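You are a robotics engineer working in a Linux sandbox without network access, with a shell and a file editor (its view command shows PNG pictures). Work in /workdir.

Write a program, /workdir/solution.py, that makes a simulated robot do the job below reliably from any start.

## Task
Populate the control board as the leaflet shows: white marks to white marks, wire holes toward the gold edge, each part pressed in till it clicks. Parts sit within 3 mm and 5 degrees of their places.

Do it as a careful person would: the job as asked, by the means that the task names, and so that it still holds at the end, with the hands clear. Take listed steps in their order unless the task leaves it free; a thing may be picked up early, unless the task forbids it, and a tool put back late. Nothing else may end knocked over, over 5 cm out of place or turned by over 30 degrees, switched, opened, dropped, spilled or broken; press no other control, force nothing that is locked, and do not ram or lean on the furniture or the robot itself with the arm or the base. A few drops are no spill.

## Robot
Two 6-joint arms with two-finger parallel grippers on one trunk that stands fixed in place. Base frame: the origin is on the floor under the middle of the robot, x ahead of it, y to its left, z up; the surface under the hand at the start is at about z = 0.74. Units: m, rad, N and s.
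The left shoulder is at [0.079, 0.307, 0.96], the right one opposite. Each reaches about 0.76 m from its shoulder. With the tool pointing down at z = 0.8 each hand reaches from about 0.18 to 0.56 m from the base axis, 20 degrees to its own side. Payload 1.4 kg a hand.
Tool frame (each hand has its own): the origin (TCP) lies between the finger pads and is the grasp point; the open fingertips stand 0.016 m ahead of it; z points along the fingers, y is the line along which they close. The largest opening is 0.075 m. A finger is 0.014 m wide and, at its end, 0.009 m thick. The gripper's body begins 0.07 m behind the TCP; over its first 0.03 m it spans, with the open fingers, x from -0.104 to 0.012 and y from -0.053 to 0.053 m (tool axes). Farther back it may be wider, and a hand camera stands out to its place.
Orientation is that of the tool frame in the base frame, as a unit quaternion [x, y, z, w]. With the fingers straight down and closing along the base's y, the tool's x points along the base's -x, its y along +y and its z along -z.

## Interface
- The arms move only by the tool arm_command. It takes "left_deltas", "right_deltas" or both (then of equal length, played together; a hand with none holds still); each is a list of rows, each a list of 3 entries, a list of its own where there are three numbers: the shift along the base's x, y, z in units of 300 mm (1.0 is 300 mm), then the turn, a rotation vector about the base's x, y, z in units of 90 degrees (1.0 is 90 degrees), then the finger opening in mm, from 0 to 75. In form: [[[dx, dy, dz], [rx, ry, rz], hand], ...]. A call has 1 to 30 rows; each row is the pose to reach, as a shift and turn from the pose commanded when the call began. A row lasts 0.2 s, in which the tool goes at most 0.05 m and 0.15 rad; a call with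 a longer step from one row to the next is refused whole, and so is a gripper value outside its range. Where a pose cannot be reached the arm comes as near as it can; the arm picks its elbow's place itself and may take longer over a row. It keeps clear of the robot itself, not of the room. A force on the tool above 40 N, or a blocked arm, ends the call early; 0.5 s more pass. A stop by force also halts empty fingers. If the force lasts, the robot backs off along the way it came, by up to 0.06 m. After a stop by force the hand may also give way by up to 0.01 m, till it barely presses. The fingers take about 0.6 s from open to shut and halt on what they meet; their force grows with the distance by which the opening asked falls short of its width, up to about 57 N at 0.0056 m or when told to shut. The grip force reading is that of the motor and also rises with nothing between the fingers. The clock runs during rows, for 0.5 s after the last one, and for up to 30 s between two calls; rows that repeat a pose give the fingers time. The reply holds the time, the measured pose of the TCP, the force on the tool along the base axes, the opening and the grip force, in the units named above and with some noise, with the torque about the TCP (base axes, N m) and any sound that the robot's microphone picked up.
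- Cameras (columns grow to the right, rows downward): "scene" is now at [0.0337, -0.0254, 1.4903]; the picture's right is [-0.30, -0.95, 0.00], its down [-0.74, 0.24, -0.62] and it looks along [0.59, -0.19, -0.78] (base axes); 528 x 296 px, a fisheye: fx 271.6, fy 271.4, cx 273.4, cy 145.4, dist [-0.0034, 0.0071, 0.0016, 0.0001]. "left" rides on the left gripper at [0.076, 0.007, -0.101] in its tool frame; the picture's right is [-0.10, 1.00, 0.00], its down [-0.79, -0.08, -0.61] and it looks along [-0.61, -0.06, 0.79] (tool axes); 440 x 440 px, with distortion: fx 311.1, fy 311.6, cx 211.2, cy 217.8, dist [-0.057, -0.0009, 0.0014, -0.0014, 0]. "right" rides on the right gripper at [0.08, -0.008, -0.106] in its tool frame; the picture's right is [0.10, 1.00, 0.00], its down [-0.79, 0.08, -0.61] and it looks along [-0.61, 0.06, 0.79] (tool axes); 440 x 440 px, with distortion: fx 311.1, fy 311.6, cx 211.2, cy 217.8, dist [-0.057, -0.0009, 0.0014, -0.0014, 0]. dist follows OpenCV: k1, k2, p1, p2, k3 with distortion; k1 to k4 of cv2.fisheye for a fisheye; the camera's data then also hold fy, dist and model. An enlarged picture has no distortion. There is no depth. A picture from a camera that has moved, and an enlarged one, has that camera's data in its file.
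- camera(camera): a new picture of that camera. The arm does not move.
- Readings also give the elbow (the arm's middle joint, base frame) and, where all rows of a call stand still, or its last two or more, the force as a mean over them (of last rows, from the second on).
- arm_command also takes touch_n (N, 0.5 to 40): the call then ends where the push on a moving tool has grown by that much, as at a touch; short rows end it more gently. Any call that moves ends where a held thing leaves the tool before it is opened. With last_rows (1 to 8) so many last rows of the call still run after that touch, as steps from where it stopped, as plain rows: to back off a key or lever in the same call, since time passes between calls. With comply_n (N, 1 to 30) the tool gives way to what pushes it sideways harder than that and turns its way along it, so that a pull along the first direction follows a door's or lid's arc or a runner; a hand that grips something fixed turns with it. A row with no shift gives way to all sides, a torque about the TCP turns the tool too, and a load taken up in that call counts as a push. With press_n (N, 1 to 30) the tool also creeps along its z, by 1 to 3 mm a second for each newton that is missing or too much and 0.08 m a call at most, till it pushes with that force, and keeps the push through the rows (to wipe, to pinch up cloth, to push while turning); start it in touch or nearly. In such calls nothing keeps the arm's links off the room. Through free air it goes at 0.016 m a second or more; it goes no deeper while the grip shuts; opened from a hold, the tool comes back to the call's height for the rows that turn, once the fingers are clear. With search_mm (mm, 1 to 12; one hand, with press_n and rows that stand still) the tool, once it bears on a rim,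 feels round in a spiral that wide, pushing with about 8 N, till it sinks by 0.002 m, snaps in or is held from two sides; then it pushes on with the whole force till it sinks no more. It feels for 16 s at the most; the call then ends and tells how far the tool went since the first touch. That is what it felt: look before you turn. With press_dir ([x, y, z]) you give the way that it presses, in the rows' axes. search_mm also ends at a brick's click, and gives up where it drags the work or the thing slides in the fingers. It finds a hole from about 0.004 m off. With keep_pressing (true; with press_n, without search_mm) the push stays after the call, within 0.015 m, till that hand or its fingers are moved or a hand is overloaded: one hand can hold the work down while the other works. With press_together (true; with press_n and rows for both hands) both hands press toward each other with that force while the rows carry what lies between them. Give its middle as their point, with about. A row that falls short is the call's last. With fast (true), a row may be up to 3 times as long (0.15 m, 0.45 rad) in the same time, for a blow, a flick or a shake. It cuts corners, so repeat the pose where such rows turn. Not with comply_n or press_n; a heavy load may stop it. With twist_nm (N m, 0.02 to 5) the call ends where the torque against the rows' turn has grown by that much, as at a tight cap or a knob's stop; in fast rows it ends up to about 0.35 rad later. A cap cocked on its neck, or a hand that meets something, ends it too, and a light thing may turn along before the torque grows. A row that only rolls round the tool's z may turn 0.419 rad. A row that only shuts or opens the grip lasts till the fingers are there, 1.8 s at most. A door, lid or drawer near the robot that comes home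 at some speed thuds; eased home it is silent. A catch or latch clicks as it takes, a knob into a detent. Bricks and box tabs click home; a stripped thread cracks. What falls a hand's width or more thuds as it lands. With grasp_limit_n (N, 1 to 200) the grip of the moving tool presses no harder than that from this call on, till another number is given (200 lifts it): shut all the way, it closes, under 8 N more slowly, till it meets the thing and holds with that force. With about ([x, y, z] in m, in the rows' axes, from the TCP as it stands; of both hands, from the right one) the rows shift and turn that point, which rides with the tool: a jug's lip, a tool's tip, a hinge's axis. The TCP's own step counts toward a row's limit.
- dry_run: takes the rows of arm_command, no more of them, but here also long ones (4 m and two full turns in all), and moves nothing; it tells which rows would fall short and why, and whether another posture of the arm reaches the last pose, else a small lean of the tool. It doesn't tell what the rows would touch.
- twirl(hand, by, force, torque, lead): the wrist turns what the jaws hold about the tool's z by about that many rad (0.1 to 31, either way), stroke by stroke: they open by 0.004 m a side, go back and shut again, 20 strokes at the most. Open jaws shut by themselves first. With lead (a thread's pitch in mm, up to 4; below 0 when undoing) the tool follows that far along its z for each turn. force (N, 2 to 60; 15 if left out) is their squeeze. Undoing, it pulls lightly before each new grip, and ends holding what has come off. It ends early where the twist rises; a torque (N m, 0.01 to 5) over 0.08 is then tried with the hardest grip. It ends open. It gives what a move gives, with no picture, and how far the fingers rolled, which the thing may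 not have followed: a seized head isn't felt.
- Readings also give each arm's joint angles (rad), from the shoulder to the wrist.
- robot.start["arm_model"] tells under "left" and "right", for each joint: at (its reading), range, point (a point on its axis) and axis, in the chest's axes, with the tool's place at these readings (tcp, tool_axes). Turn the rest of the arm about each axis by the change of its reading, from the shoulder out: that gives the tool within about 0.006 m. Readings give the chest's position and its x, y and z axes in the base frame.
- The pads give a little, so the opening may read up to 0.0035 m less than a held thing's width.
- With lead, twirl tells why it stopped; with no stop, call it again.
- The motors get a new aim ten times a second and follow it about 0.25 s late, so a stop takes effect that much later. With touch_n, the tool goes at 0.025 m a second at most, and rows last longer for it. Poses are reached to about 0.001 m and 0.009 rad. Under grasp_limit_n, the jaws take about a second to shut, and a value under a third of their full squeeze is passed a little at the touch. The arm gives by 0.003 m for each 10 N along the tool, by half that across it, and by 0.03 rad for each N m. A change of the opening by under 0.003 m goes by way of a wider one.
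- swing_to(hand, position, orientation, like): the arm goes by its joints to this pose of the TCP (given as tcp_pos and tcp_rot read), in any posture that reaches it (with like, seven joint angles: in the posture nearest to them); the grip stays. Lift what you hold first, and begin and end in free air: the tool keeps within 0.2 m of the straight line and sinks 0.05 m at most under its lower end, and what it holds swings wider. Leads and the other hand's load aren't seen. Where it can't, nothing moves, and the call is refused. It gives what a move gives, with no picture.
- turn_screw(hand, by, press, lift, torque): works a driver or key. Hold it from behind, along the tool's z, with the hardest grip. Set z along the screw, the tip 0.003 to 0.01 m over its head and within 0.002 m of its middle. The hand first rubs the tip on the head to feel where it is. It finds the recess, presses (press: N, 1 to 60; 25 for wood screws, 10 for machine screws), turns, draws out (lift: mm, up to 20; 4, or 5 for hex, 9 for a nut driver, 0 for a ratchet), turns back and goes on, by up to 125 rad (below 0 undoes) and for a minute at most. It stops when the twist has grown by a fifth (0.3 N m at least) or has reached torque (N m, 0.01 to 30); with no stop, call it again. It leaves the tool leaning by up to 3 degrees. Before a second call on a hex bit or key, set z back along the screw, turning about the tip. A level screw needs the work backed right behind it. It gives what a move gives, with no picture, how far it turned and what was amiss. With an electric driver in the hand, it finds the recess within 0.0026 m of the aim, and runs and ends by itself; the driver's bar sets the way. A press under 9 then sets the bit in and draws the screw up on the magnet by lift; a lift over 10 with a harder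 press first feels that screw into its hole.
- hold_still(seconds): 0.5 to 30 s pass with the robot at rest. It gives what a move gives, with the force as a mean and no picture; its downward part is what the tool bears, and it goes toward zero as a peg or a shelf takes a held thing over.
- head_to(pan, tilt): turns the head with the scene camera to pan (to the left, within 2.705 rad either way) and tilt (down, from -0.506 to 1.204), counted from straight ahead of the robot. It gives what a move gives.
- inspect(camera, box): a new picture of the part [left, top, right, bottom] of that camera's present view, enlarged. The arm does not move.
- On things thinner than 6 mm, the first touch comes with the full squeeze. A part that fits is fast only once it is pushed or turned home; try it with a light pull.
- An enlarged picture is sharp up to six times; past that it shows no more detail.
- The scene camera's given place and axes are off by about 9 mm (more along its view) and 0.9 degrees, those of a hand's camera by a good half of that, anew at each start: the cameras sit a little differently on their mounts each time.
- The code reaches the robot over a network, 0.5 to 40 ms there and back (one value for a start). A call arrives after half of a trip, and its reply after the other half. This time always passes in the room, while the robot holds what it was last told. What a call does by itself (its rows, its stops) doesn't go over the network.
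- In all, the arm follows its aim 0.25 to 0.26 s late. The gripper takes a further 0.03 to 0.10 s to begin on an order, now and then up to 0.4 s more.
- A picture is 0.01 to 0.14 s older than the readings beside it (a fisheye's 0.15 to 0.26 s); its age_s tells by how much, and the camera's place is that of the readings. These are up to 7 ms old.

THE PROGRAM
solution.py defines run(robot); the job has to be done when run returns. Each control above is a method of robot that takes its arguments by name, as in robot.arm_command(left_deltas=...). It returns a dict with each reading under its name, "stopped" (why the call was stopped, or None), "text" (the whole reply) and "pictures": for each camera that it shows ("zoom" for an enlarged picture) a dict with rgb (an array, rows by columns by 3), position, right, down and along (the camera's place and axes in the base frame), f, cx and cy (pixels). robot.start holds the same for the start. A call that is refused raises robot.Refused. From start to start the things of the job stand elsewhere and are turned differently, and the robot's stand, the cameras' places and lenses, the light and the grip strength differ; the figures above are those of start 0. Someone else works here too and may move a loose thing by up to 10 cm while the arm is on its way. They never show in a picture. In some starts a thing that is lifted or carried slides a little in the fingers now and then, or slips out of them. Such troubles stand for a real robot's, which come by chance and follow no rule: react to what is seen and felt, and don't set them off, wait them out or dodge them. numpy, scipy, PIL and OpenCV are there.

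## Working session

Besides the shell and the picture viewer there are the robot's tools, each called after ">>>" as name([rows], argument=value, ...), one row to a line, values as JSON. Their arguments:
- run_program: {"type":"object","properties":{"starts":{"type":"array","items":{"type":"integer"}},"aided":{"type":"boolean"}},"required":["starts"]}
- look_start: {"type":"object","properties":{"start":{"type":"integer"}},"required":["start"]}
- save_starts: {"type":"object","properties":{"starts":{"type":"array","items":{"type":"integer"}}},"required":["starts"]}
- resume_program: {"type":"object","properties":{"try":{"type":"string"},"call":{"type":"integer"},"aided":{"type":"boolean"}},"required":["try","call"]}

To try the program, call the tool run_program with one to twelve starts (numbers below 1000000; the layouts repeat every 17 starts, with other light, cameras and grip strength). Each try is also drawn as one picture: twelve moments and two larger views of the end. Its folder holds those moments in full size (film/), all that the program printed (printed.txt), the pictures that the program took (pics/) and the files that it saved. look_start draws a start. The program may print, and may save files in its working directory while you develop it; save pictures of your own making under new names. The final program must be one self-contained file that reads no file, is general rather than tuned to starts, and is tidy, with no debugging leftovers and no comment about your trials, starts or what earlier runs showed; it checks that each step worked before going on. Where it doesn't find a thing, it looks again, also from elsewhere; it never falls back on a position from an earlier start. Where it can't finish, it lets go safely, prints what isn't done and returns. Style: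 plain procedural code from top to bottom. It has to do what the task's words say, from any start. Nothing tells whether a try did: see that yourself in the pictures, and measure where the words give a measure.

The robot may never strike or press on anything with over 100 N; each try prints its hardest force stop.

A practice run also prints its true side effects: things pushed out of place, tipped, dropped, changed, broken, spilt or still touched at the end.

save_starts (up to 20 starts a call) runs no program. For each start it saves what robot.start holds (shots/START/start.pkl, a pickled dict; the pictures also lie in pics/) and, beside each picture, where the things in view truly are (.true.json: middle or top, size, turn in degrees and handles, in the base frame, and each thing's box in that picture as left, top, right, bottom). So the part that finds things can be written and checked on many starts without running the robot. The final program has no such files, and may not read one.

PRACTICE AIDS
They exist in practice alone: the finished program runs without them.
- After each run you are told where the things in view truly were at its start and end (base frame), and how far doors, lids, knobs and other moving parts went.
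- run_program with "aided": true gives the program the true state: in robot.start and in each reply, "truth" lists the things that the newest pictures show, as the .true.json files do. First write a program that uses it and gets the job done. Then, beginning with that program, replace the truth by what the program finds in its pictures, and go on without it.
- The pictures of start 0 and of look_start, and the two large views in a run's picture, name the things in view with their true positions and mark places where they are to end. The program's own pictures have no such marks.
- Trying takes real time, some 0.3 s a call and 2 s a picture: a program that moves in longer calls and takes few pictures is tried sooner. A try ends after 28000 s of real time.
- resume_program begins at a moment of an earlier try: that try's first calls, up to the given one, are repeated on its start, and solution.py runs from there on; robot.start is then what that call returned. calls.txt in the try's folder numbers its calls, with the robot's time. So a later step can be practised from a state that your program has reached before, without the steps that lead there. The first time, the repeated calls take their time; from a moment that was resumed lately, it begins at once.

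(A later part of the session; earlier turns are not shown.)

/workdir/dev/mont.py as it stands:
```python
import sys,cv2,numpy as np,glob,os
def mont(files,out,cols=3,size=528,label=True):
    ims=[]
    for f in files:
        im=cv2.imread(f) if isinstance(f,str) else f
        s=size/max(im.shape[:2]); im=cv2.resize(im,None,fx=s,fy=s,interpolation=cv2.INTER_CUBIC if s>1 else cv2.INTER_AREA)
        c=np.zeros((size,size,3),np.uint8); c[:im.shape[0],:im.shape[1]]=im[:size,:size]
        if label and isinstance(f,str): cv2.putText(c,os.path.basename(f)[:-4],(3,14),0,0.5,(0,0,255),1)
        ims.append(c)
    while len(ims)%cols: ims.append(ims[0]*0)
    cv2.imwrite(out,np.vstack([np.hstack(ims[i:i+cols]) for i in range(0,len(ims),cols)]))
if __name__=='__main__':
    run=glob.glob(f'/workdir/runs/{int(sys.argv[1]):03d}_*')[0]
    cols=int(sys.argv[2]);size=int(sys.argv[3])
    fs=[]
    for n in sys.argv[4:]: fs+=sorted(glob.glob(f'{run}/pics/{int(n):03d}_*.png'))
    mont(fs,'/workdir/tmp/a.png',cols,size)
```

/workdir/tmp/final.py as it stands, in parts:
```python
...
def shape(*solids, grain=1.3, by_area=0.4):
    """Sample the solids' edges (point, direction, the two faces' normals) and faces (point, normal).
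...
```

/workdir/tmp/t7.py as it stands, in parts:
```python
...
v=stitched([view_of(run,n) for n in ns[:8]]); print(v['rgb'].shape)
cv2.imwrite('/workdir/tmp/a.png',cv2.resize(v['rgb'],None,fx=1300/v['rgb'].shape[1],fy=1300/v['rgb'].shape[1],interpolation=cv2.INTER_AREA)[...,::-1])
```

>>> run_program(starts=[153,154,155,156,157,158,159,160,161,162,163,164])

```text
start 153: the program ran to its end; ended at 1256 s after 745 calls; force stops 0; side effects: none; picture: runs/047_start153/film.png
truly, at the start (base frame, m): long chip middle [0.458, 0.138, 0.745], turned -133.0 degrees; short chip middle [0.516, 0.279, 0.745], turned 51.0 degrees; round blue capacitor middle [0.43, -0.26, 0.767], turned -144.0 degrees; round blue capacitor middle [0.43, -0.31, 0.767], turned -144.0 degrees; round blue capacitor middle [0.43, -0.36, 0.767], turned -144.0 degrees; black plug-in relay middle [0.598, 0.236, 0.755], turned 19.0 degrees; orange plug-in relay middle [0.397, 0.422, 0.755], turned -130.0 degrees; orange plug-in relay middle [0.551, 0.113, 0.755], turned -134.0 degrees; black plug-in relay middle [0.273, 0.051, 0.755], turned -54.0 degrees; red plug-in fuse middle [0.354, -0.254, 0.743], turned -169.0 degrees; yellow plug-in fuse middle [0.279, -0.006, 0.743], turned -101.0 degrees; purple plug-in fuse middle [0.277, -0.253, 0.743], turned -62.0 degrees; green terminal plug middle [0.371, -0.435, 0.751], turned -12.0 degrees; grey terminal plug middle [0.556, -0.238, 0.751], turned -143.0 degrees; white spacer middle [0.35, -0.214, 0.754], turned -135.0 degrees; display module middle [0.421, 0.218, 0.745], turned 164.0 degrees
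truly, at the end (base frame, m): long chip middle [0.39, 0.037, 0.762], turned -90.0 degrees; short chip middle [0.39, -0.052, 0.762], turned -90.0 degrees; round blue capacitor middle [0.338, 0.057, 0.767], turned -90.0 degrees; round blue capacitor middle [0.338, -0.071, 0.767], turned -90.0 degrees; round blue capacitor middle [0.338, -0.007, 0.767], turned -90.0 degrees; black plug-in relay middle [0.448, -0.068, 0.772], turned -90.0 degrees; orange plug-in relay middle [0.448, 0.024, 0.772], turned 89.0 degrees; orange plug-in relay middle [0.447, -0.022, 0.772], turned -90.0 degrees; black plug-in relay middle [0.448, 0.07, 0.772], turned 90.0 degrees; red plug-in fuse middle [0.378, -0.129, 0.767], turned 90.0 degrees; yellow plug-in fuse middle [0.351, -0.13, 0.767], turned 90.0 degrees; purple plug-in fuse middle [0.324, -0.129, 0.767], turned 90.0 degrees; green terminal plug middle [0.456, -0.126, 0.768], turned -90.0 degrees; grey terminal plug middle [0.416, -0.126, 0.769], turned -90.0 degrees; white spacer middle [0.39, -0.004, 0.77], turned -178.0 degrees; white spacer middle [0.39, 0.08, 0.77], turned -56.0 degrees

start 154: the program ran to its end; ended at 1073 s after 671 calls; force stops 0; side effects: none; picture: runs/047_start154/film.png
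truly, at the start (base frame, m): long chip middle [0.53, 0.379, 0.745], turned -142.0 degrees; short chip middle [0.45, 0.243, 0.745], turned -149.0 degrees; round blue capacitor middle [0.48, -0.16, 0.767], turned -144.0 degrees; round blue capacitor middle [0.48, -0.21, 0.767], turned -144.0 degrees; round blue capacitor middle [0.48, -0.26, 0.767], turned -144.0 degrees; black plug-in relay middle [0.409, 0.305, 0.755], turned 15.0 degrees; orange plug-in relay middle [0.462, 0.311, 0.755], turned -162.0 degrees; orange plug-in relay middle [0.507, 0.222, 0.755], turned 20.0 degrees; black plug-in relay middle [0.551, 0.435, 0.755], turned -13.0 degrees; purple plug-in fuse middle [0.348, -0.392, 0.743], turned -151.0 degrees; green terminal plug middle [0.625, -0.228, 0.751], turned -125.0 degrees; grey terminal plug middle [0.605, -0.143, 0.751], turned 178.0 degrees; white spacer middle [0.481, 0.374, 0.754], turned -159.0 degrees; display module middle [0.603, 0.233, 0.745], turned 7.0 degrees
truly, at the end (base frame, m): short chip middle [0.44, 0.049, 0.762], turned -90.0 degrees; round blue capacitor middle [0.388, 0.158, 0.766], turned -90.0 degrees; round blue capacitor middle [0.388, 0.03, 0.766], turned -90.0 degrees; round blue capacitor middle [0.388, 0.094, 0.767], turned -90.0 degrees; black plug-in relay middle [0.497, 0.171, 0.772], turned 90.0 degrees; orange plug-in relay middle [0.498, 0.125, 0.772], turned 89.0 degrees; orange plug-in relay middle [0.498, 0.079, 0.772], turned -90.0 degrees; black plug-in relay middle [0.497, 0.032, 0.772], turned -90.0 degrees; yellow plug-in fuse middle [0.401, -0.028, 0.767], turned 90.0 degrees; green terminal plug middle [0.506, -0.025, 0.768], turned -90.0 degrees; grey terminal plug middle [0.466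, -0.025, 0.768], turned -91.0 degrees; white spacer middle [0.44, 0.181, 0.77], turned 65.0 degrees; white spacer middle [0.44, 0.097, 0.77], turned -91.0 degrees; display module middle [0.44, 0.139, 0.783], turned -90.0 degrees

start 155: the program ran to its end; ended at 1163 s after 718 calls; force stops 0; side effects: none; picture: runs/047_start155/film.png
truly, at the start (base frame, m): long chip middle [0.559, 0.241, 0.745], turned -89.0 degrees; short chip middle [0.263, 0.441, 0.745], turned -18.0 degrees; round blue capacitor middle [0.43, -0.21, 0.767], turned -144.0 degrees; round blue capacitor middle [0.43, -0.26, 0.767], turned -144.0 degrees; round blue capacitor middle [0.43, -0.31, 0.767], turned -144.0 degrees; black plug-in relay middle [0.412, 0.38, 0.755], turned 41.0 degrees; orange plug-in relay middle [0.279, 0.278, 0.755], turned 55.0 degrees; orange plug-in relay middle [0.664, 0.228, 0.755], turned -60.0 degrees; black plug-in relay middle [0.302, 0.366, 0.755], turned 34.0 degrees; red plug-in fuse middle [0.354, -0.16, 0.743], turned 97.0 degrees; yellow plug-in fuse middle [0.29, -0.169, 0.743], turned 77.0 degrees; purple plug-in fuse middle [0.56, 0.002, 0.743], turned 53.0 degrees; green terminal plug middle [0.543, -0.138, 0.751], turned 105.0 degrees; grey terminal plug middle [0.442, -0.376, 0.751], turned 9.0 degrees; white spacer middle [0.574, -0.219, 0.754], turned -127.0 degrees; white spacer middle [0.522, 0.088, 0.754], turned 43.0 degrees
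truly, at the end (base frame, m): long chip middle [0.39, 0.088, 0.761], turned -90.0 degrees; short chip middle [0.39, -0.002, 0.761], turned -90.0 degrees; round blue capacitor middle [0.338, 0.107, 0.767], turned -90.0 degrees; round blue capacitor middle [0.338, 0.043, 0.768], turned -90.0 degrees; round blue capacitor middle [0.338, -0.021, 0.766], turned -90.0 degrees; black plug-in relay middle [0.447, 0.12, 0.772], turned 90.0 degrees; orange plug-in relay middle [0.448, 0.074, 0.772], turned 90.0 degrees; orange plug-in relay middle [0.448, 0.028, 0.772], turned -90.0 degrees; black plug-in relay middle [0.447, -0.019, 0.772], turned -90.0 degrees; purple plug-in fuse middle [0.324, -0.08, 0.767], turned 90.0 degrees; green terminal plug middle [0.456, -0.077, 0.768], turned -90.0 degrees; grey terminal plug middle [0.416, -0.076, 0.768], turned -90.0 degrees; white spacer middle [0.39, 0.046, 0.77], turned 53.0 degrees; white spacer middle [0.39, 0.13, 0.77], turned -121.0 degrees; display module middle [0.39, 0.088, 0.783], turned -90.0 degrees

start 156: the program ran to its end; ended at 1179 s after 745 calls; force stops 0; side effects: none; picture: runs/047_start156/film.png
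truly, at the start (base frame, m): long chip middle [0.348, 0.223, 0.745], turned -39.0 degrees; short chip middle [0.349, 0.393, 0.745], turned 177.0 degrees; round blue capacitor middle [0.48, -0.21, 0.767], turned -144.0 degrees; round blue capacitor middle [0.48, -0.26, 0.767], turned -144.0 degrees; round blue capacitor middle [0.48, -0.31, 0.767], turned -144.0 degrees; black plug-in relay middle [0.662, 0.138, 0.755], turned 72.0 degrees; orange plug-in relay middle [0.52, 0.28, 0.755], turned 111.0 degrees; orange plug-in relay middle [0.583, 0.123, 0.755], turned 120.0 degrees; black plug-in relay middle [0.602, -0.048, 0.755], turned 1.0 degrees; red plug-in fuse middle [0.411, -0.413, 0.743], turned -173.0 degrees; yellow plug-in fuse middle [0.427, -0.175, 0.743], turned -98.0 degrees; purple plug-in fuse middle [0.349, -0.429, 0.743], turned -151.0 degrees; green terminal plug middle [0.64, -0.22, 0.751], turned 95.0 degrees; white spacer middle [0.65, -0.153, 0.754], turned -93.0 degrees; white spacer middle [0.519, -0.165, 0.754], turned -106.0 degrees; display module middle [0.559, 0.433, 0.745], turned -55.0 degrees
truly, at the end (base frame, m): long chip middle [0.44, 0.088, 0.763], turned -91.0 degrees; short chip middle [0.44, -0.002, 0.762], turned -89.0 degrees; round blue capacitor middle [0.388, -0.021, 0.766], turned -90.0 degrees; round blue capacitor middle [0.388, 0.044, 0.767], turned -90.0 degrees; round blue capacitor middle [0.388, 0.107, 0.767], turned -90.0 degrees; black plug-in relay middle [0.498, 0.119, 0.772], turned 91.0 degrees; orange plug-in relay middle [0.498, 0.073, 0.772], turned 90.0 degrees; orange plug-in relay middle [0.498, 0.027, 0.772], turned 90.0 degrees; black plug-in relay middle [0.498, -0.018, 0.772], turned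 90.0 degrees; yellow plug-in fuse middle [0.401, -0.079, 0.767], turned 91.0 degrees; green terminal plug middle [0.506, -0.077, 0.768], turned -90.0 degrees; white spacer middle [0.44, 0.046, 0.77], turned -152.0 degrees; white spacer middle [0.44, 0.13, 0.77], turned -46.0 degrees; display module middle [0.44, 0.088, 0.783], turned 90.0 degrees

start 157: the program ran to its end; ended at 1109 s after 667 calls; force stops 0; side effects: none; picture: runs/047_start157/film.png
truly, at the start (base frame, m): long chip middle [0.454, 0.29, 0.745], turned -99.0 degrees; short chip middle [0.511, 0.374, 0.745], turned -44.0 degrees; round blue capacitor middle [0.48, -0.16, 0.767], turned -144.0 degrees; round blue capacitor middle [0.48, -0.21, 0.767], turned -144.0 degrees; round blue capacitor middle [0.48, -0.26, 0.767], turned -144.0 degrees; black plug-in relay middle [0.41, 0.396, 0.755], turned -144.0 degrees; orange plug-in relay middle [0.506, 0.279, 0.755], turned 39.0 degrees; orange plug-in relay middle [0.345, 0.255, 0.755], turned 27.0 degrees; red plug-in fuse middle [0.494, -0.356, 0.743], turned 98.0 degrees; yellow plug-in fuse middle [0.432, -0.123, 0.743], turned 109.0 degrees; purple plug-in fuse middle [0.642, -0.108, 0.743], turned -153.0 degrees; green terminal plug middle [0.315, -0.003, 0.751], turned 147.0 degrees; grey terminal plug middle [0.322, -0.331, 0.751], turned -139.0 degrees; white spacer middle [0.548, -0.114, 0.754], turned -162.0 degrees; white spacer middle [0.397, 0.314, 0.754], turned -115.0 degrees; display module middle [0.624, 0.163, 0.745], turned -125.0 degrees
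truly, at the end (base frame, m): long chip middle [0.44, 0.137, 0.762], turned -90.0 degrees; short chip middle [0.44, 0.048, 0.761], turned -90.0 degrees; round blue capacitor middle [0.388, 0.157, 0.767], turned -90.0 degrees; round blue capacitor middle [0.388, 0.029, 0.766], turned -90.0 degrees; round blue capacitor middle [0.388, 0.093, 0.766], turned -90.0 degrees; black plug-in relay middle [0.498, 0.17, 0.772], turned 90.0 degrees; orange plug-in relay middle [0.498, 0.078, 0.772], turned -90.0 degrees; orange plug-in relay middle [0.498, 0.123, 0.772], turned -90.0 degrees; black plug-in relay middle [0.498, 0.031, 0.772], turned -90.0 degrees; purple plug-in fuse middle [0.374, -0.03, 0.767], turned 89.0 degrees; green terminal plug middle [0.506, -0.026, 0.768], turned -90.0 degrees; white spacer middle [0.44, 0.096, 0.77], turned -146.0 degrees; white spacer middle [0.44, 0.18, 0.77], turned 124.0 degrees; display module middle [0.44, 0.138, 0.783], turned 90.0 degrees

start 158: the program ran to its end; ended at 1053 s after 640 calls; force stops 0; side effects: none; picture: runs/047_start158/film.png
truly, at the start (base frame, m): long chip middle [0.33, 0.318, 0.745], turned 79.0 degrees; short chip middle [0.283, 0.283, 0.745], turned 129.0 degrees; round blue capacitor middle [0.43, -0.16, 0.767], turned -144.0 degrees; round blue capacitor middle [0.43, -0.21, 0.767], turned -144.0 degrees; round blue capacitor middle [0.43, -0.26, 0.767], turned -144.0 degrees; black plug-in relay middle [0.454, 0.253, 0.755], turned -150.0 degrees; orange plug-in relay middle [0.472, 0.337, 0.755], turned -127.0 degrees; orange plug-in relay middle [0.377, 0.262, 0.755], turned -46.0 degrees; black plug-in relay middle [0.426, 0.392, 0.755], turned -100.0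 degrees; red plug-in fuse middle [0.617, -0.197, 0.743], turned -46.0 degrees; yellow plug-in fuse middle [0.299, -0.313, 0.743], turned -37.0 degrees; purple plug-in fuse middle [0.257, -0.175, 0.743], turned -25.0 degrees; green terminal plug middle [0.263, -0.108, 0.751], turned -25.0 degrees; grey terminal plug middle [0.566, -0.074, 0.751], turned 31.0 degrees; white spacer middle [0.379, -0.133, 0.754], turned 135.0 degrees; white spacer middle [0.522, -0.11, 0.754], turned 118.0 degrees
truly, at the end (base frame, m): long chip middle [0.39, 0.138, 0.763], turned -90.0 degrees; short chip middle [0.39, 0.049, 0.761], turned -91.0 degrees; round blue capacitor middle [0.338, 0.158, 0.767], turned -90.0 degrees; round blue capacitor middle [0.338, 0.03, 0.766], turned -90.0 degrees; round blue capacitor middle [0.338, 0.094, 0.767], turned -90.0 degrees; black plug-in relay middle [0.447, 0.17, 0.772], turned 90.0 degrees; orange plug-in relay middle [0.448, 0.124, 0.772], turned -90.0 degrees; orange plug-in relay middle [0.448, 0.078, 0.772], turned -90.0 degrees; black plug-in relay middle [0.448, 0.032, 0.772], turned 90.0 degrees; red plug-in fuse middle [0.378, -0.029, 0.767], turned 90.0 degrees; yellow plug-in fuse middle [0.351, -0.029, 0.767], turned 90.0 degrees; purple plug-in fuse middle [0.324, -0.029, 0.767], turned 90.0 degrees; green terminal plug middle [0.456, -0.026, 0.768], turned -90.0 degrees; grey terminal plug middle [0.416, -0.025, 0.768], turned -90.0 degrees; white spacer middle [0.39, 0.18, 0.77], turned 150.0 degrees; white spacer middle [0.39, 0.096, 0.77], turned -166.0 degrees

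start 159: the program ran to its end; ended at 1178 s after 686 calls; force stops 0; side effects: none; picture: runs/047_start159/film.png
truly, at the start (base frame, m): long chip middle [0.429, 0.459, 0.745], turned -145.0 degrees; short chip middle [0.261, 0.429, 0.745], turned -34.0 degrees; round blue capacitor middle [0.38, -0.11, 0.767], turned -144.0 degrees; round blue capacitor middle [0.38, -0.16, 0.767], turned -144.0 degrees; round blue capacitor middle [0.38, -0.21, 0.767], turned -144.0 degrees; black plug-in relay middle [0.244, 0.322, 0.755], turned -75.0 degrees; orange plug-in relay middle [0.537, 0.508, 0.755], turned 77.0 degrees; black plug-in relay middle [0.545, 0.228, 0.755], turned 7.0 degrees; red plug-in fuse middle [0.223, -0.067, 0.743], turned -164.0 degrees; yellow plug-in fuse middle [0.205, 0.006, 0.743], turned 100.0 degrees; purple plug-in fuse middle [0.247, -0.202, 0.743], turned -61.0 degrees; green terminal plug middle [0.536, -0.001, 0.751], turned -86.0 degrees; grey terminal plug middle [0.218, -0.245, 0.751], turned -81.0 degrees; white spacer middle [0.392, -0.065, 0.754], turned -77.0 degrees; white spacer middle [0.421, -0.25, 0.754], turned 81.0 degrees; display module middle [0.478, 0.359, 0.745], turned -102.0 degrees
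truly, at the end (base frame, m): short chip middle [0.34, 0.098, 0.762], turned -90.0 degrees; round blue capacitor middle [0.288, 0.207, 0.767], turned -90.0 degrees; round blue capacitor middle [0.288, 0.079, 0.766], turned -90.0 degrees; round blue capacitor middle [0.288, 0.143, 0.767], turned -90.0 degrees; black plug-in relay middle [0.397, 0.082, 0.772], turned -90.0 degrees; orange plug-in relay middle [0.397, 0.174, 0.772], turned 90.0 degrees; orange plug-in relay middle [0.397, 0.128, 0.772], turned -90.0 degrees; black plug-in relay middle [0.398, 0.22, 0.772], turned -90.0 degrees; yellow plug-in fuse middle [0.301, 0.021, 0.767], turned 90.0 degrees; purple plug-in fuse middle [0.274, 0.021, 0.767], turned 90.0 degrees; green terminal plug middle [0.406, 0.024, 0.768], turned -90.0 degrees; grey terminal plug middle [0.366, 0.024, 0.768], turned -90.0 degrees; white spacer middle [0.34, 0.23, 0.77], turned 132.0 degrees; white spacer middle [0.34, 0.146, 0.77], turned -174.0 degrees; display module middle [0.34, 0.188, 0.783], turned 90.0 degrees

start 160: the program ran to its end; ended at 1066 s after 664 calls; force stops 0; side effects: none; picture: runs/047_start160/film.png
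truly, at the start (base frame, m): long chip middle [0.458, 0.326, 0.745], turned -180.0 degrees; short chip middle [0.536, 0.28, 0.745], turned 95.0 degrees; round blue capacitor middle [0.48, -0.26, 0.767], turned -144.0 degrees; round blue capacitor middle [0.48, -0.31, 0.767], turned -144.0 degrees; round blue capacitor middle [0.48, -0.36, 0.767], turned -144.0 degrees; black plug-in relay middle [0.448, 0.183, 0.755], turned 3.0 degrees; orange plug-in relay middle [0.323, 0.016, 0.755], turned -62.0 degrees; orange plug-in relay middle [0.634, -0.124, 0.755], turned 95.0 degrees; black plug-in relay middle [0.392, 0.227, 0.755], turned -178.0 degrees; red plug-in fuse middle [0.626, -0.223, 0.743], turned 78.0 degrees; yellow plug-in fuse middle [0.429, -0.23, 0.743], turned 110.0 degrees; purple plug-in fuse middle [0.574, -0.1, 0.743], turned 107.0 degrees; green terminal plug middle [0.576, -0.337, 0.751], turned -158.0 degrees; grey terminal plug middle [0.594, -0.151, 0.751], turned -14.0 degrees; white spacer middle [0.625, -0.311, 0.754], turned -178.0 degrees; white spacer middle [0.588, -0.189, 0.754], turned 123.0 degrees
truly, at the end (base frame, m): long chip middle [0.44, 0.038, 0.762], turned -90.0 degrees; short chip middle [0.44, -0.052, 0.761], turned -90.0 degrees; round blue capacitor middle [0.388, 0.058, 0.767], turned -90.0 degrees; round blue capacitor middle [0.388, -0.07, 0.767], turned -90.0 degrees; round blue capacitor middle [0.388, -0.006, 0.767], turned -90.0 degrees; black plug-in relay middle [0.498, -0.068, 0.772], turned 90.0 degrees; orange plug-in relay middle [0.497, 0.024, 0.772], turned 90.0 degrees; orange plug-in relay middle [0.498, -0.022, 0.772], turned 90.0 degrees; black plug-in relay middle [0.498, 0.071, 0.772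], turned 89.0 degrees; red plug-in fuse middle [0.428, -0.129, 0.767], turned 90.0 degrees; yellow plug-in fuse middle [0.401, -0.129, 0.767], turned 90.0 degrees; purple plug-in fuse middle [0.374, -0.129, 0.767], turned 90.0 degrees; green terminal plug middle [0.506, -0.126, 0.767], turned -90.0 degrees; grey terminal plug middle [0.466, -0.126, 0.768], turned -90.0 degrees; white spacer middle [0.44, 0.08, 0.77], turned 168.0 degrees; display module middle [0.44, 0.038, 0.783], turned -90.0 degrees

start 161: the program ran to its end; ended at 1929 s after 1112 calls; force stops 0; side effects: none; picture: runs/047_start161/film.png
truly, at the start (base frame, m): long chip middle [0.654, 0.113, 0.745], turned -1.0 degrees; short chip middle [0.401, 0.349, 0.745], turned 88.0 degrees; round blue capacitor middle [0.53, -0.11, 0.767], turned -144.0 degrees; round blue capacitor middle [0.53, -0.16, 0.767], turned -144.0 degrees; round blue capacitor middle [0.53, -0.21, 0.767], turned -144.0 degrees; black plug-in relay middle [0.416, 0.42, 0.755], turned -152.0 degrees; orange plug-in relay middle [0.59, 0.517, 0.755], turned -154.0 degrees; orange plug-in relay middle [0.465, 0.459, 0.755], turned -168.0 degrees; black plug-in relay middle [0.518, 0.357, 0.755], turned -164.0 degrees; red plug-in fuse middle [0.585, -0.111, 0.743], turned -161.0 degrees; yellow plug-in fuse middle [0.628, -0.24, 0.743], turned 63.0 degrees; purple plug-in fuse middle [0.628, 0.056, 0.743], turned 1.0 degrees; green terminal plug middle [0.474, -0.214, 0.751], turned 150.0 degrees; grey terminal plug middle [0.493, -0.269, 0.751], turned -15.0 degrees; white spacer middle [0.551, -0.062, 0.754], turned 116.0 degrees; white spacer middle [0.373, -0.055, 0.754], turned -143.0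 degrees
truly, at the end (base frame, m): long chip middle [0.452, 0.188, 0.766], turned -90.0 degrees; short chip middle [0.452, 0.098, 0.765], turned -91.0 degrees; round blue capacitor middle [0.4, 0.208, 0.772], turned -90.0 degrees; round blue capacitor middle [0.4, 0.143, 0.772], turned -90.0 degrees; round blue capacitor middle [0.4, 0.079, 0.772], turned -90.0 degrees; black plug-in relay middle [0.51, 0.22, 0.773], turned -90.0 degrees; orange plug-in relay middle [0.51, 0.128, 0.773], turned 90.0 degrees; orange plug-in relay middle [0.51, 0.174, 0.773], turned 89.0 degrees; black plug-in relay middle [0.51, 0.082, 0.773], turned -90.0 degrees; purple plug-in fuse middle [0.386, 0.021, 0.773], turned 90.0 degrees; green terminal plug middle [0.518, 0.024, 0.768], turned -90.0 degrees; grey terminal plug middle [0.478, 0.024, 0.77], turned -90.0 degrees; white spacer middle [0.452, 0.23, 0.773], turned -81.0 degrees; display module middle [0.453, 0.188, 0.786], turned 90.0 degrees

start 162: the program ran to its end; ended at 1094 s after 703 calls; force stops 0; side effects: none; picture: runs/047_start162/film.png
truly, at the start (base frame, m): long chip middle [0.387, 0.157, 0.745], turned -21.0 degrees; short chip middle [0.399, 0.252, 0.745], turned -105.0 degrees; round blue capacitor middle [0.53, -0.26, 0.767], turned -144.0 degrees; round blue capacitor middle [0.53, -0.31, 0.767], turned -144.0 degrees; round blue capacitor middle [0.53, -0.36, 0.767], turned -144.0 degrees; black plug-in relay middle [0.665, 0.052, 0.755], turned -22.0 degrees; orange plug-in relay middle [0.545, 0.346, 0.755], turned 144.0 degrees; orange plug-in relay middle [0.542, 0.191, 0.755], turned 106.0 degrees; black plug-in relay middle [0.457, 0.236, 0.755],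 turned 93.0 degrees; red plug-in fuse middle [0.49, -0.23, 0.743], turned 45.0 degrees; yellow plug-in fuse middle [0.451, -0.291, 0.745], turned 123.0 degrees; purple plug-in fuse middle [0.419, -0.431, 0.743], turned 126.0 degrees; green terminal plug middle [0.378, -0.204, 0.751], turned -161.0 degrees; white spacer middle [0.517, 0.149, 0.754], turned 65.0 degrees; display module middle [0.628, 0.245, 0.745], turned -84.0 degrees
truly, at the end (base frame, m): long chip middle [0.49, 0.038, 0.762], turned -90.0 degrees; short chip middle [0.49, -0.052, 0.762], turned -90.0 degrees; round blue capacitor middle [0.438, -0.07, 0.767], turned -90.0 degrees; round blue capacitor middle [0.438, -0.006, 0.767], turned -90.0 degrees; round blue capacitor middle [0.438, 0.058, 0.767], turned -90.0 degrees; black plug-in relay middle [0.548, -0.068, 0.772], turned -90.0 degrees; orange plug-in relay middle [0.548, 0.024, 0.772], turned 90.0 degrees; orange plug-in relay middle [0.548, -0.022, 0.772], turned 89.0 degrees; black plug-in relay middle [0.548, 0.07, 0.772], turned 90.0 degrees; red plug-in fuse middle [0.478, -0.129, 0.767], turned 90.0 degrees; yellow plug-in fuse middle [0.451, -0.129, 0.767], turned 91.0 degrees; green terminal plug middle [0.556, -0.126, 0.768], turned -90.0 degrees; grey terminal plug middle [0.516, -0.126, 0.768], turned -90.0 degrees; white spacer middle [0.49, 0.08, 0.77], turned -99.0 degrees; display module middle [0.49, 0.038, 0.783], turned 90.0 degrees

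start 163: the program ran to its end; ended at 992 s after 614 calls; force stops 0; side effects: none; picture: runs/047_start163/film.png
truly, at the start (base frame, m): long chip middle [0.42, 0.369, 0.745], turned 167.0 degrees; short chip middle [0.358, 0.446, 0.745], turned -83.0 degrees; round blue capacitor middle [0.48, -0.16, 0.767], turned -144.0 degrees; round blue capacitor middle [0.48, -0.21, 0.767], turned -144.0 degrees; round blue capacitor middle [0.48, -0.26, 0.767], turned -144.0 degrees; black plug-in relay middle [0.543, 0.367, 0.755], turned 35.0 degrees; orange plug-in relay middle [0.32, 0.144, 0.755], turned 29.0 degrees; orange plug-in relay middle [0.574, 0.068, 0.755], turned -37.0 degrees; black plug-in relay middle [0.46, 0.311, 0.755], turned 154.0 degrees; red plug-in fuse middle [0.338, -0.246, 0.743], turned 157.0 degrees; yellow plug-in fuse middle [0.544, -0.166, 0.743], turned 15.0 degrees; purple plug-in fuse middle [0.559, -0.299, 0.743], turned -167.0 degrees; green terminal plug middle [0.343, -0.317, 0.751], turned 101.0 degrees; grey terminal plug middle [0.648, -0.077, 0.751], turned -85.0 degrees; white spacer middle [0.553, -0.086, 0.754], turned -7.0 degrees; white spacer middle [0.59, -0.046, 0.754], turned -18.0 degrees
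truly, at the end (base frame, m): short chip middle [0.44, 0.047, 0.762], turned -90.0 degrees; round blue capacitor middle [0.388, 0.157, 0.767], turned -90.0 degrees; round blue capacitor middle [0.388, 0.029, 0.767], turned -90.0 degrees; round blue capacitor middle [0.388, 0.093, 0.767], turned -90.0 degrees; black plug-in relay middle [0.498, 0.031, 0.772], turned 90.0 degrees; orange plug-in relay middle [0.498, 0.124, 0.772], turned -90.0 degrees; orange plug-in relay middle [0.498, 0.077, 0.772], turned -90.0 degrees; black plug-in relay middle [0.498, 0.17, 0.772], turned 90.0 degrees; yellow plug-in fuse middle [0.401, -0.029, 0.767], turned 91.0 degrees; green terminal plug middle [0.506, -0.026, 0.768], turned -90.0 degrees; white spacer middle [0.44, 0.18, 0.77], turned -53.0 degrees; white spacer middle [0.44, 0.096, 0.77], turned -3.0 degrees; display module middle [0.44, 0.138, 0.783], turned -90.0 degrees

start 164: the program ran to its end; ended at 1003 s after 613 calls; force stops 0; side effects: none; picture: runs/047_start164/film.png
truly, at the start (base frame, m): long chip middle [0.268, 0.201, 0.745], turned 104.0 degrees; short chip middle [0.28, 0.27, 0.745], turned -79.0 degrees; round blue capacitor middle [0.38, -0.21, 0.767], turned -144.0 degrees; round blue capacitor middle [0.38, -0.26, 0.767], turned -144.0 degrees; round blue capacitor middle [0.38, -0.31, 0.767], turned -144.0 degrees; black plug-in relay middle [0.344, 0.378, 0.755], turned -21.0 degrees; orange plug-in relay middle [0.318, 0.432, 0.755], turned -5.0 degrees; orange plug-in relay middle [0.574, 0.266, 0.755], turned -5.0 degrees; black plug-in relay middle [0.338, 0.299, 0.755], turned 179.0 degrees; red plug-in fuse middle [0.437, -0.364, 0.743], turned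 -27.0 degrees; purple plug-in fuse middle [0.537, -0.075, 0.743], turned 175.0 degrees; green terminal plug middle [0.228, -0.171, 0.751], turned -165.0 degrees; grey terminal plug middle [0.53, -0.241, 0.751], turned -9.0 degrees; white spacer middle [0.547, 0.076, 0.754], turned -113.0 degrees; white spacer middle [0.383, 0.216, 0.754], turned -28.0 degrees; display module middle [0.512, 0.278, 0.745], turned 91.0 degrees
truly, at the end (base frame, m): long chip middle [0.34, 0.088, 0.762], turned -90.0 degrees; short chip middle [0.34, -0.002, 0.762], turned -90.0 degrees; round blue capacitor middle [0.288, 0.108, 0.767], turned -90.0 degrees; round blue capacitor middle [0.288, -0.019, 0.766], turned -90.0 degrees; round blue capacitor middle [0.288, 0.044, 0.767], turned -90.0 degrees; black plug-in relay middle [0.398, -0.018, 0.772], turned -90.0 degrees; orange plug-in relay middle [0.398, 0.074, 0.772], turned -90.0 degrees; orange plug-in relay middle [0.398, 0.028, 0.772], turned -90.0 degrees; black plug-in relay middle [0.398, 0.121, 0.772], turned 90.0 degrees; green terminal plug middle [0.406, -0.075, 0.768], turned -90.0 degrees; grey terminal plug middle [0.366, -0.076, 0.767], turned -90.0 degrees; white spacer middle [0.34, 0.046, 0.77], turned -69.0 degrees; white spacer middle [0.34, 0.13, 0.77], turned -162.0 degrees; display module middle [0.34, 0.088, 0.783], turned 90.0 degrees
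```

```bash
cd /workdir; wc -c runs/047*/printed.txt; ls runs/047_start161 runs/047_start161/film; head -c 1500 runs/047_start161/calls.txt; echo; for d in runs/047*; do echo $d $(grep -ci "click\|snap" $d/calls.txt) $(grep -ci "thud" $d/calls.txt); done
```

```text
0 runs/047_start153/printed.txt
0 runs/047_start154/printed.txt
0 runs/047_start155/printed.txt
0 runs/047_start156/printed.txt
0 runs/047_start157/printed.txt
0 runs/047_start158/printed.txt
0 runs/047_start159/printed.txt
0 runs/047_start160/printed.txt
0 runs/047_start161/printed.txt
0 runs/047_start162/printed.txt
0 runs/047_start163/printed.txt
0 runs/047_start164/printed.txt
0 total
runs/047_start161:
calls.txt
film
film.png
pics
printed.txt
solution.py

runs/047_start161/film:
00_0s.png
01_66s.png
02_108s.png
03_177s.png
04_256s.png
05_381s.png
06_601s.png
07_867s.png
08_1156s.png
09_1424s.png
10_1667s.png
11_1929s.png
1 4.3 s arm_command
2 8.0 s arm_command
3 9.1 s head_to
4 9.2 s camera
5 9.2 s inspect
6 9.9 s inspect
7 10.0 s inspect
8 10.0 s inspect
9 10.0 s inspect
10 10.0 s inspect
11 10.1 s inspect
12 10.1 s inspect
13 10.1 s inspect
14 44.4 s arm_command
15 44.5 s inspect
16 48.0 s arm_command
17 48.0 s inspect
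18 50.8 s arm_command
19 50.8 s inspect
20 54.0 s arm_command
21 54.0 s inspect
22 56.8 s arm_command
23 56.8 s inspect
24 59.8 s arm_command
25 59.8 s inspect
26 66.1 s arm_command
27 68.0 s arm_command
28 68.0 s inspect
29 70.7 s arm_command
30 70.7 s inspect
31 74.3 s arm_command
32 74.3 s inspect
33 77.1 s arm_command
34 77.1 s inspect
35 77.5 s camera
36 82.9 s arm_command
37 88.7 s arm_command
38 89.8 s arm_command
39 89.8 s inspect
40 92.7 s arm_command
41 92.7 s inspect
42 96.8 s arm_command
43 96.8 s inspect
44 99.7 s arm_command
45 99.7 s inspect
46 102.2 s arm_command
47 102.2 s inspect
48 104.7 s arm_command
49 104.7 s inspect
50 108.1 s arm_command
51 108.1 s inspect
52 114.5 s arm_command
53 116.6 s arm_command
54 116.6 s inspect
55 120.3 s arm_command
56 120.3 s inspect
57 122.9 s arm_command
58 123.0 s inspect
59 123.4 s camera
60 129.3 s arm_command
61 130.8 s arm_command
62 131.5 s dry_run
63 132.5 s arm_command
64 138.1 s arm_command
65 139.4 s arm_command
66 139.4 s inspect
67 141.1 s arm_command
68 142.4 s arm_command
69 143.6 s arm_command
70 144.7 s arm_command
71 145.8 s arm_command
72 146.8 s arm_command
73 148.1 s arm_command
74 153.0 s arm_command
7
runs/047_start153 0 0
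runs/047_start154 0 0
runs/047_start155 0 0
runs/047_start156 0 0
runs/047_start157 0 0
runs/047_start158 0 0
runs/047_start159 0 0
runs/047_start160 0 0
runs/047_start161 0 0
runs/047_start162 0 0
runs/047_start163 0 0
runs/047_start164 0 0
```

View /workdir/runs/047_start161/film.png

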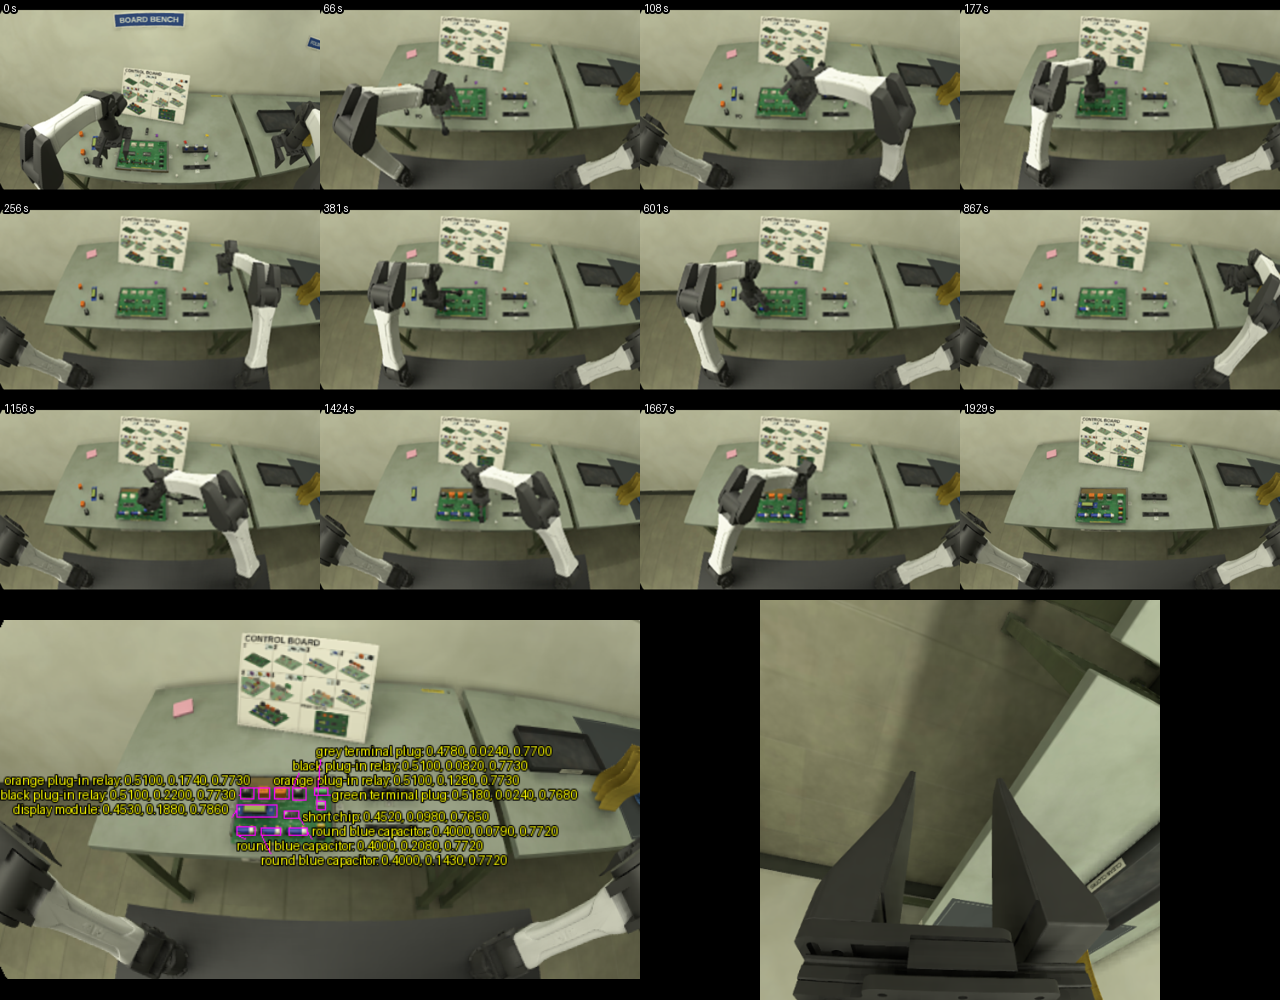

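```bash
cd /workdir; cat > tmp/ends.py <<'E'
import sys,glob,cv2,numpy as np
tiles=[]
for d in sorted(glob.glob('runs/%s_*'%sys.argv[1])):
    im=cv2.imread(sorted(glob.glob(d+'/film/*.png'))[-1]); b,g,r=cv2.split(np.float32(im))
    m=np.uint8((g>1.3*r)&(g>1.15*b)); n,_,st,mid=cv2.connectedComponentsWithStats(cv2.morphologyEx(m,cv2.MORPH_CLOSE,np.ones((7,7))))
    u,v=mid[1+st[1:,4].argmax()].astype(int); s=im.shape[1]/528
    w,h=int(62*s),int(45*s)
    t=cv2.resize(im[max(0,v-h):v+h,max(0,u-w):u+w],(440,320),interpolation=cv2.INTER_CUBIC)
    cv2.putText(t,d[-3:],(4,20),0,0.7,(0,255,255),2); tiles.append(t)
print(im.shape)
while len(tiles)%3: tiles.append(0*t)
cv2.imwrite('tmp/a.png',np.vstack([np.hstack(tiles[i:i+3]) for i in range(0,len(tiles),3)]))
E
python3 tmp/ends.py 047; ls runs/047_start161/pics | head -5; ls runs/047_start161/pics | wc -l; ls runs/047_start161/pics | tail -4
```

```text
(400, 640, 3)
000_left.json
000_left.png
000_right.json
000_right.png
000_scene.json
602
981_zoom.json
981_zoom.png
999_zoom.json
999_zoom.png
```

View /workdir/tmp/a.png

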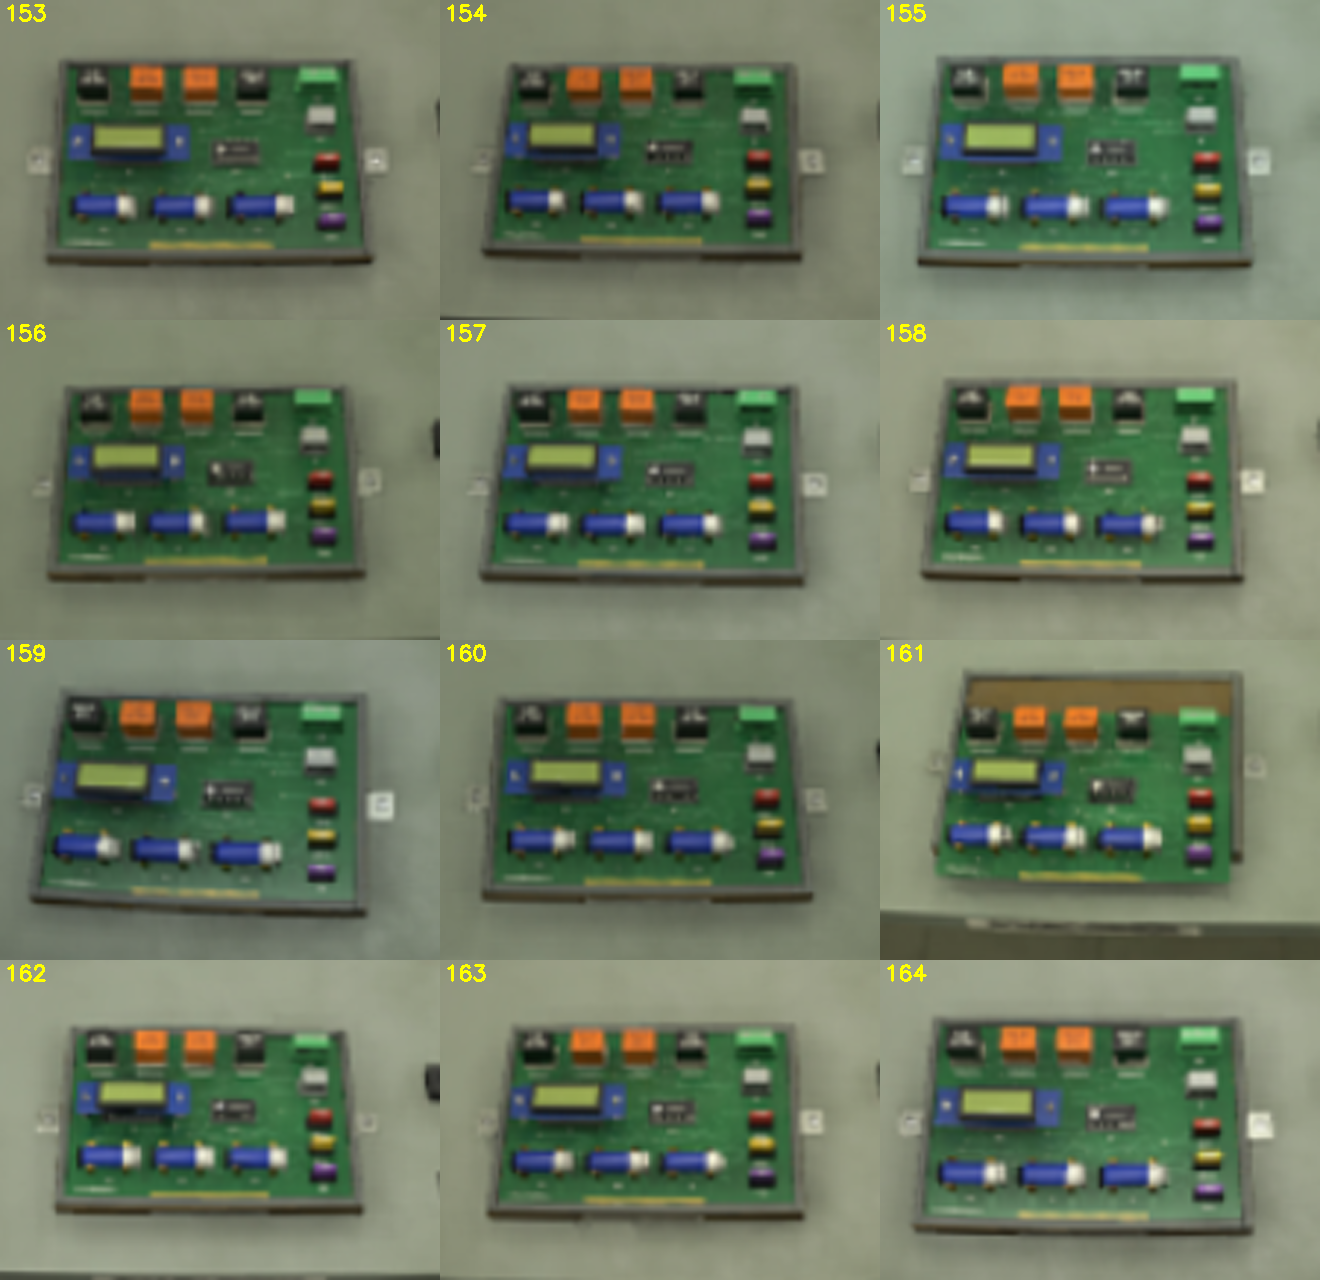

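```bash
cd /workdir; cp solution.py tmp/solution_tidy_047.py; cp -r src tmp/src_047; awk '$2>225 && $2<1000 && $4!="arm_command" {printf "%s:%d:%s ", $1,$2,substr($4,1,3)}' runs/047_start161/calls.txt; echo; cat dev/pic.py; ls -a runs/047_start161/.link 2>/dev/null | head -3; cat runs/047_start161/pics/981_zoom.json | head -c 600
```

```text
124:228:dry 128:238:ins 133:250:dry 139:262:dry 142:264:ins 149:276:ins 150:277:ins 166:299:ins 167:300:ins 171:311:ins 172:311:ins 173:311:ins 174:311:ins 175:311:ins 176:311:ins 177:311:ins 178:311:ins 182:350:ins 183:350:ins 186:354:ins 187:355:ins 188:362:dry 191:366:ins 192:367:ins 193:367:dry 197:376:ins 198:377:ins 208:391:ins 209:391:ins 210:392:ins 211:392:ins 212:392:ins 213:392:ins 214:392:ins 215:392:ins 219:430:ins 220:431:ins 223:435:ins 224:435:ins 225:441:dry 228:446:ins 229:446:ins 230:447:dry 233:449:ins 234:449:ins 242:463:ins 243:463:ins 244:464:ins 245:464:ins 246:464:ins 247:464:ins 248:464:ins 249:464:ins 253:502:ins 254:503:ins 257:507:ins 258:507:ins 259:514:dry 262:519:ins 263:519:ins 264:520:dry 267:522:ins 268:522:ins 276:536:ins 277:536:ins 278:536:ins 279:537:ins 280:537:ins 281:537:ins 282:537:ins 283:537:ins 287:575:ins 288:576:ins 291:580:ins 292:581:ins 293:588:dry 296:592:ins 297:593:ins 298:594:dry 302:603:ins 303:603:ins 304:604:dry 308:613:ins 309:614:ins 321:633:ins 322:633:ins 323:633:ins 324:633:ins 325:633:ins 326:633:ins 327:633:ins 328:633:ins 332:672:ins 333:672:ins 336:676:ins 337:677:ins 338:682:dry 341:688:ins 342:688:ins 345:696:dry 349:706:ins 350:706:ins 354:717:ins 355:717:ins 356:717:ins 357:717:ins 358:717:ins 359:717:ins 360:717:ins 361:717:ins 365:756:ins 366:756:ins 369:761:ins 370:761:ins 371:768:dry 375:775:ins 376:775:ins 383:787:ins 384:787:ins 385:787:ins 386:787:ins 387:787:ins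 388:787:ins 389:787:ins 390:787:ins 394:825:ins 395:826:ins 398:830:ins 399:831:ins 400:837:dry 403:842:ins 404:842:ins 407:850:dry 411:860:ins 412:860:ins 415:869:dry 419:877:ins 420:878:ins 421:879:dry 424:881:ins 425:882:ins 432:899:ins 433:899:ins 434:899:ins 435:899:ins 436:899:ins 437:899:ins 438:899:ins 439:899:ins 443:938:ins 444:939:ins 447:943:ins 448:944:ins 449:951:dry 452:956:ins 453:957:ins 462:972:ins 463:973:ins 464:973:ins 465:973:ins 467:976:ins 468:977:ins 469:977:ins 470:977:ins 471:978:ins 472:986:dry 477:996:dry 480:998:ins 
import sys,glob,pickle,os
sys.path.insert(0,'/workdir/dev')
from mont import mont
def files(run):
    d='/workdir/runs/'+run; L=pickle.load(open(d+'/log.pkl','rb'))['log']
    fs=[f for f in sorted(glob.glob(d+'/pics/*.png'),key=lambda f:int(os.path.basename(f).split('_')[0])) if not os.path.basename(f).startswith('000_')]
    ns=[e['n'] for e in L for c in e['pics']]
    return dict(zip(ns,fs)),L
if __name__=='__main__':
    out=[]
    for a in sys.argv[3:]:
        if '_start' in a: run=a; F,_=files(run); continue
        out.append(glob.glob('/workdir/runs/%s/d%04d_*.jpg'%(run,int(a[1:])))[0] if a[0]=='d' else F[int(a)])
    mont(out,'/workdir/tmp/a.png',int(sys.argv[1]),int(sys.argv[2]))
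{"position": [0.3702, 0.0331, 0.8792], "right": [0.0892, 0.9937, 0.0677], "down": [0.4068, -0.0985, 0.9082], "along": [0.9091, -0.0536, -0.4131], "f": 362.0, "cx": 151.6, "cy": 274.1, "age_s": 0.04}
```

```bash
cd /workdir; cat > tmp/pv.py <<'E'
import sys,glob,cv2,numpy as np,os
run=sys.argv[1]; cols=int(sys.argv[2]); size=int(sys.argv[3]); tiles=[]
fs={int(os.path.basename(f).split('_')[0]):f for f in glob.glob('runs/%s/pics/*.png'%run)}
for a in sys.argv[4:]:
    n=min(fs,key=lambda k:abs(k-int(a))); t=cv2.resize(cv2.imread(fs[n]),(size,size),interpolation=cv2.INTER_AREA); cv2.putText(t,str(n),(4,20),0,0.7,(0,255,255),2); tiles.append(t)
while len(tiles)%cols: tiles.append(0*t)
cv2.imwrite('tmp/a.png',np.vstack([np.hstack(tiles[i:i+cols]) for i in range(0,len(tiles),cols)]))
E
ls runs/047_start161/pics/*.png | sed 's/.*\///; s/_.*//' | sort -n | tr '\n' ' ' | cut -c1-700; python3 tmp/pv.py 047_start161 5 270 128 142 149 150 166 167 183 187 192 198 220 224 229 234 254 258 263 268 288 292 297 303 309 333 337
```

```text
000 000 000 005 006 007 008 009 010 011 012 013 014 017 019 022 024 027 029 033 035 038 040 041 047 049 052 054 057 059 062 066 068 071 072 081 091 092 103 109 110 114 125 133 134 138 151 167 175 176 193 194 199 200 201 202 203 204 205 206 211 212 215 216 221 222 227 228 239 240 241 242 243 244 245 246 251 252 255 256 261 262 266 267 275 276 277 278 279 280 281 282 287 288 291 292 296 297 302 303 311 312 313 314 315 316 317 318 323 324 327 328 332 333 339 340 345 346 359 360 361 362 363 364 365 366 371 372 375 376 380 381 389 390 394 395 396 397 398 399 400 401 406 407 410 411 416 417 424 425 426 427 428 429 430 431 436 437 440 441 445 446 453 454 462 463 467 468 475 476 477 478 479 480 481 
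```

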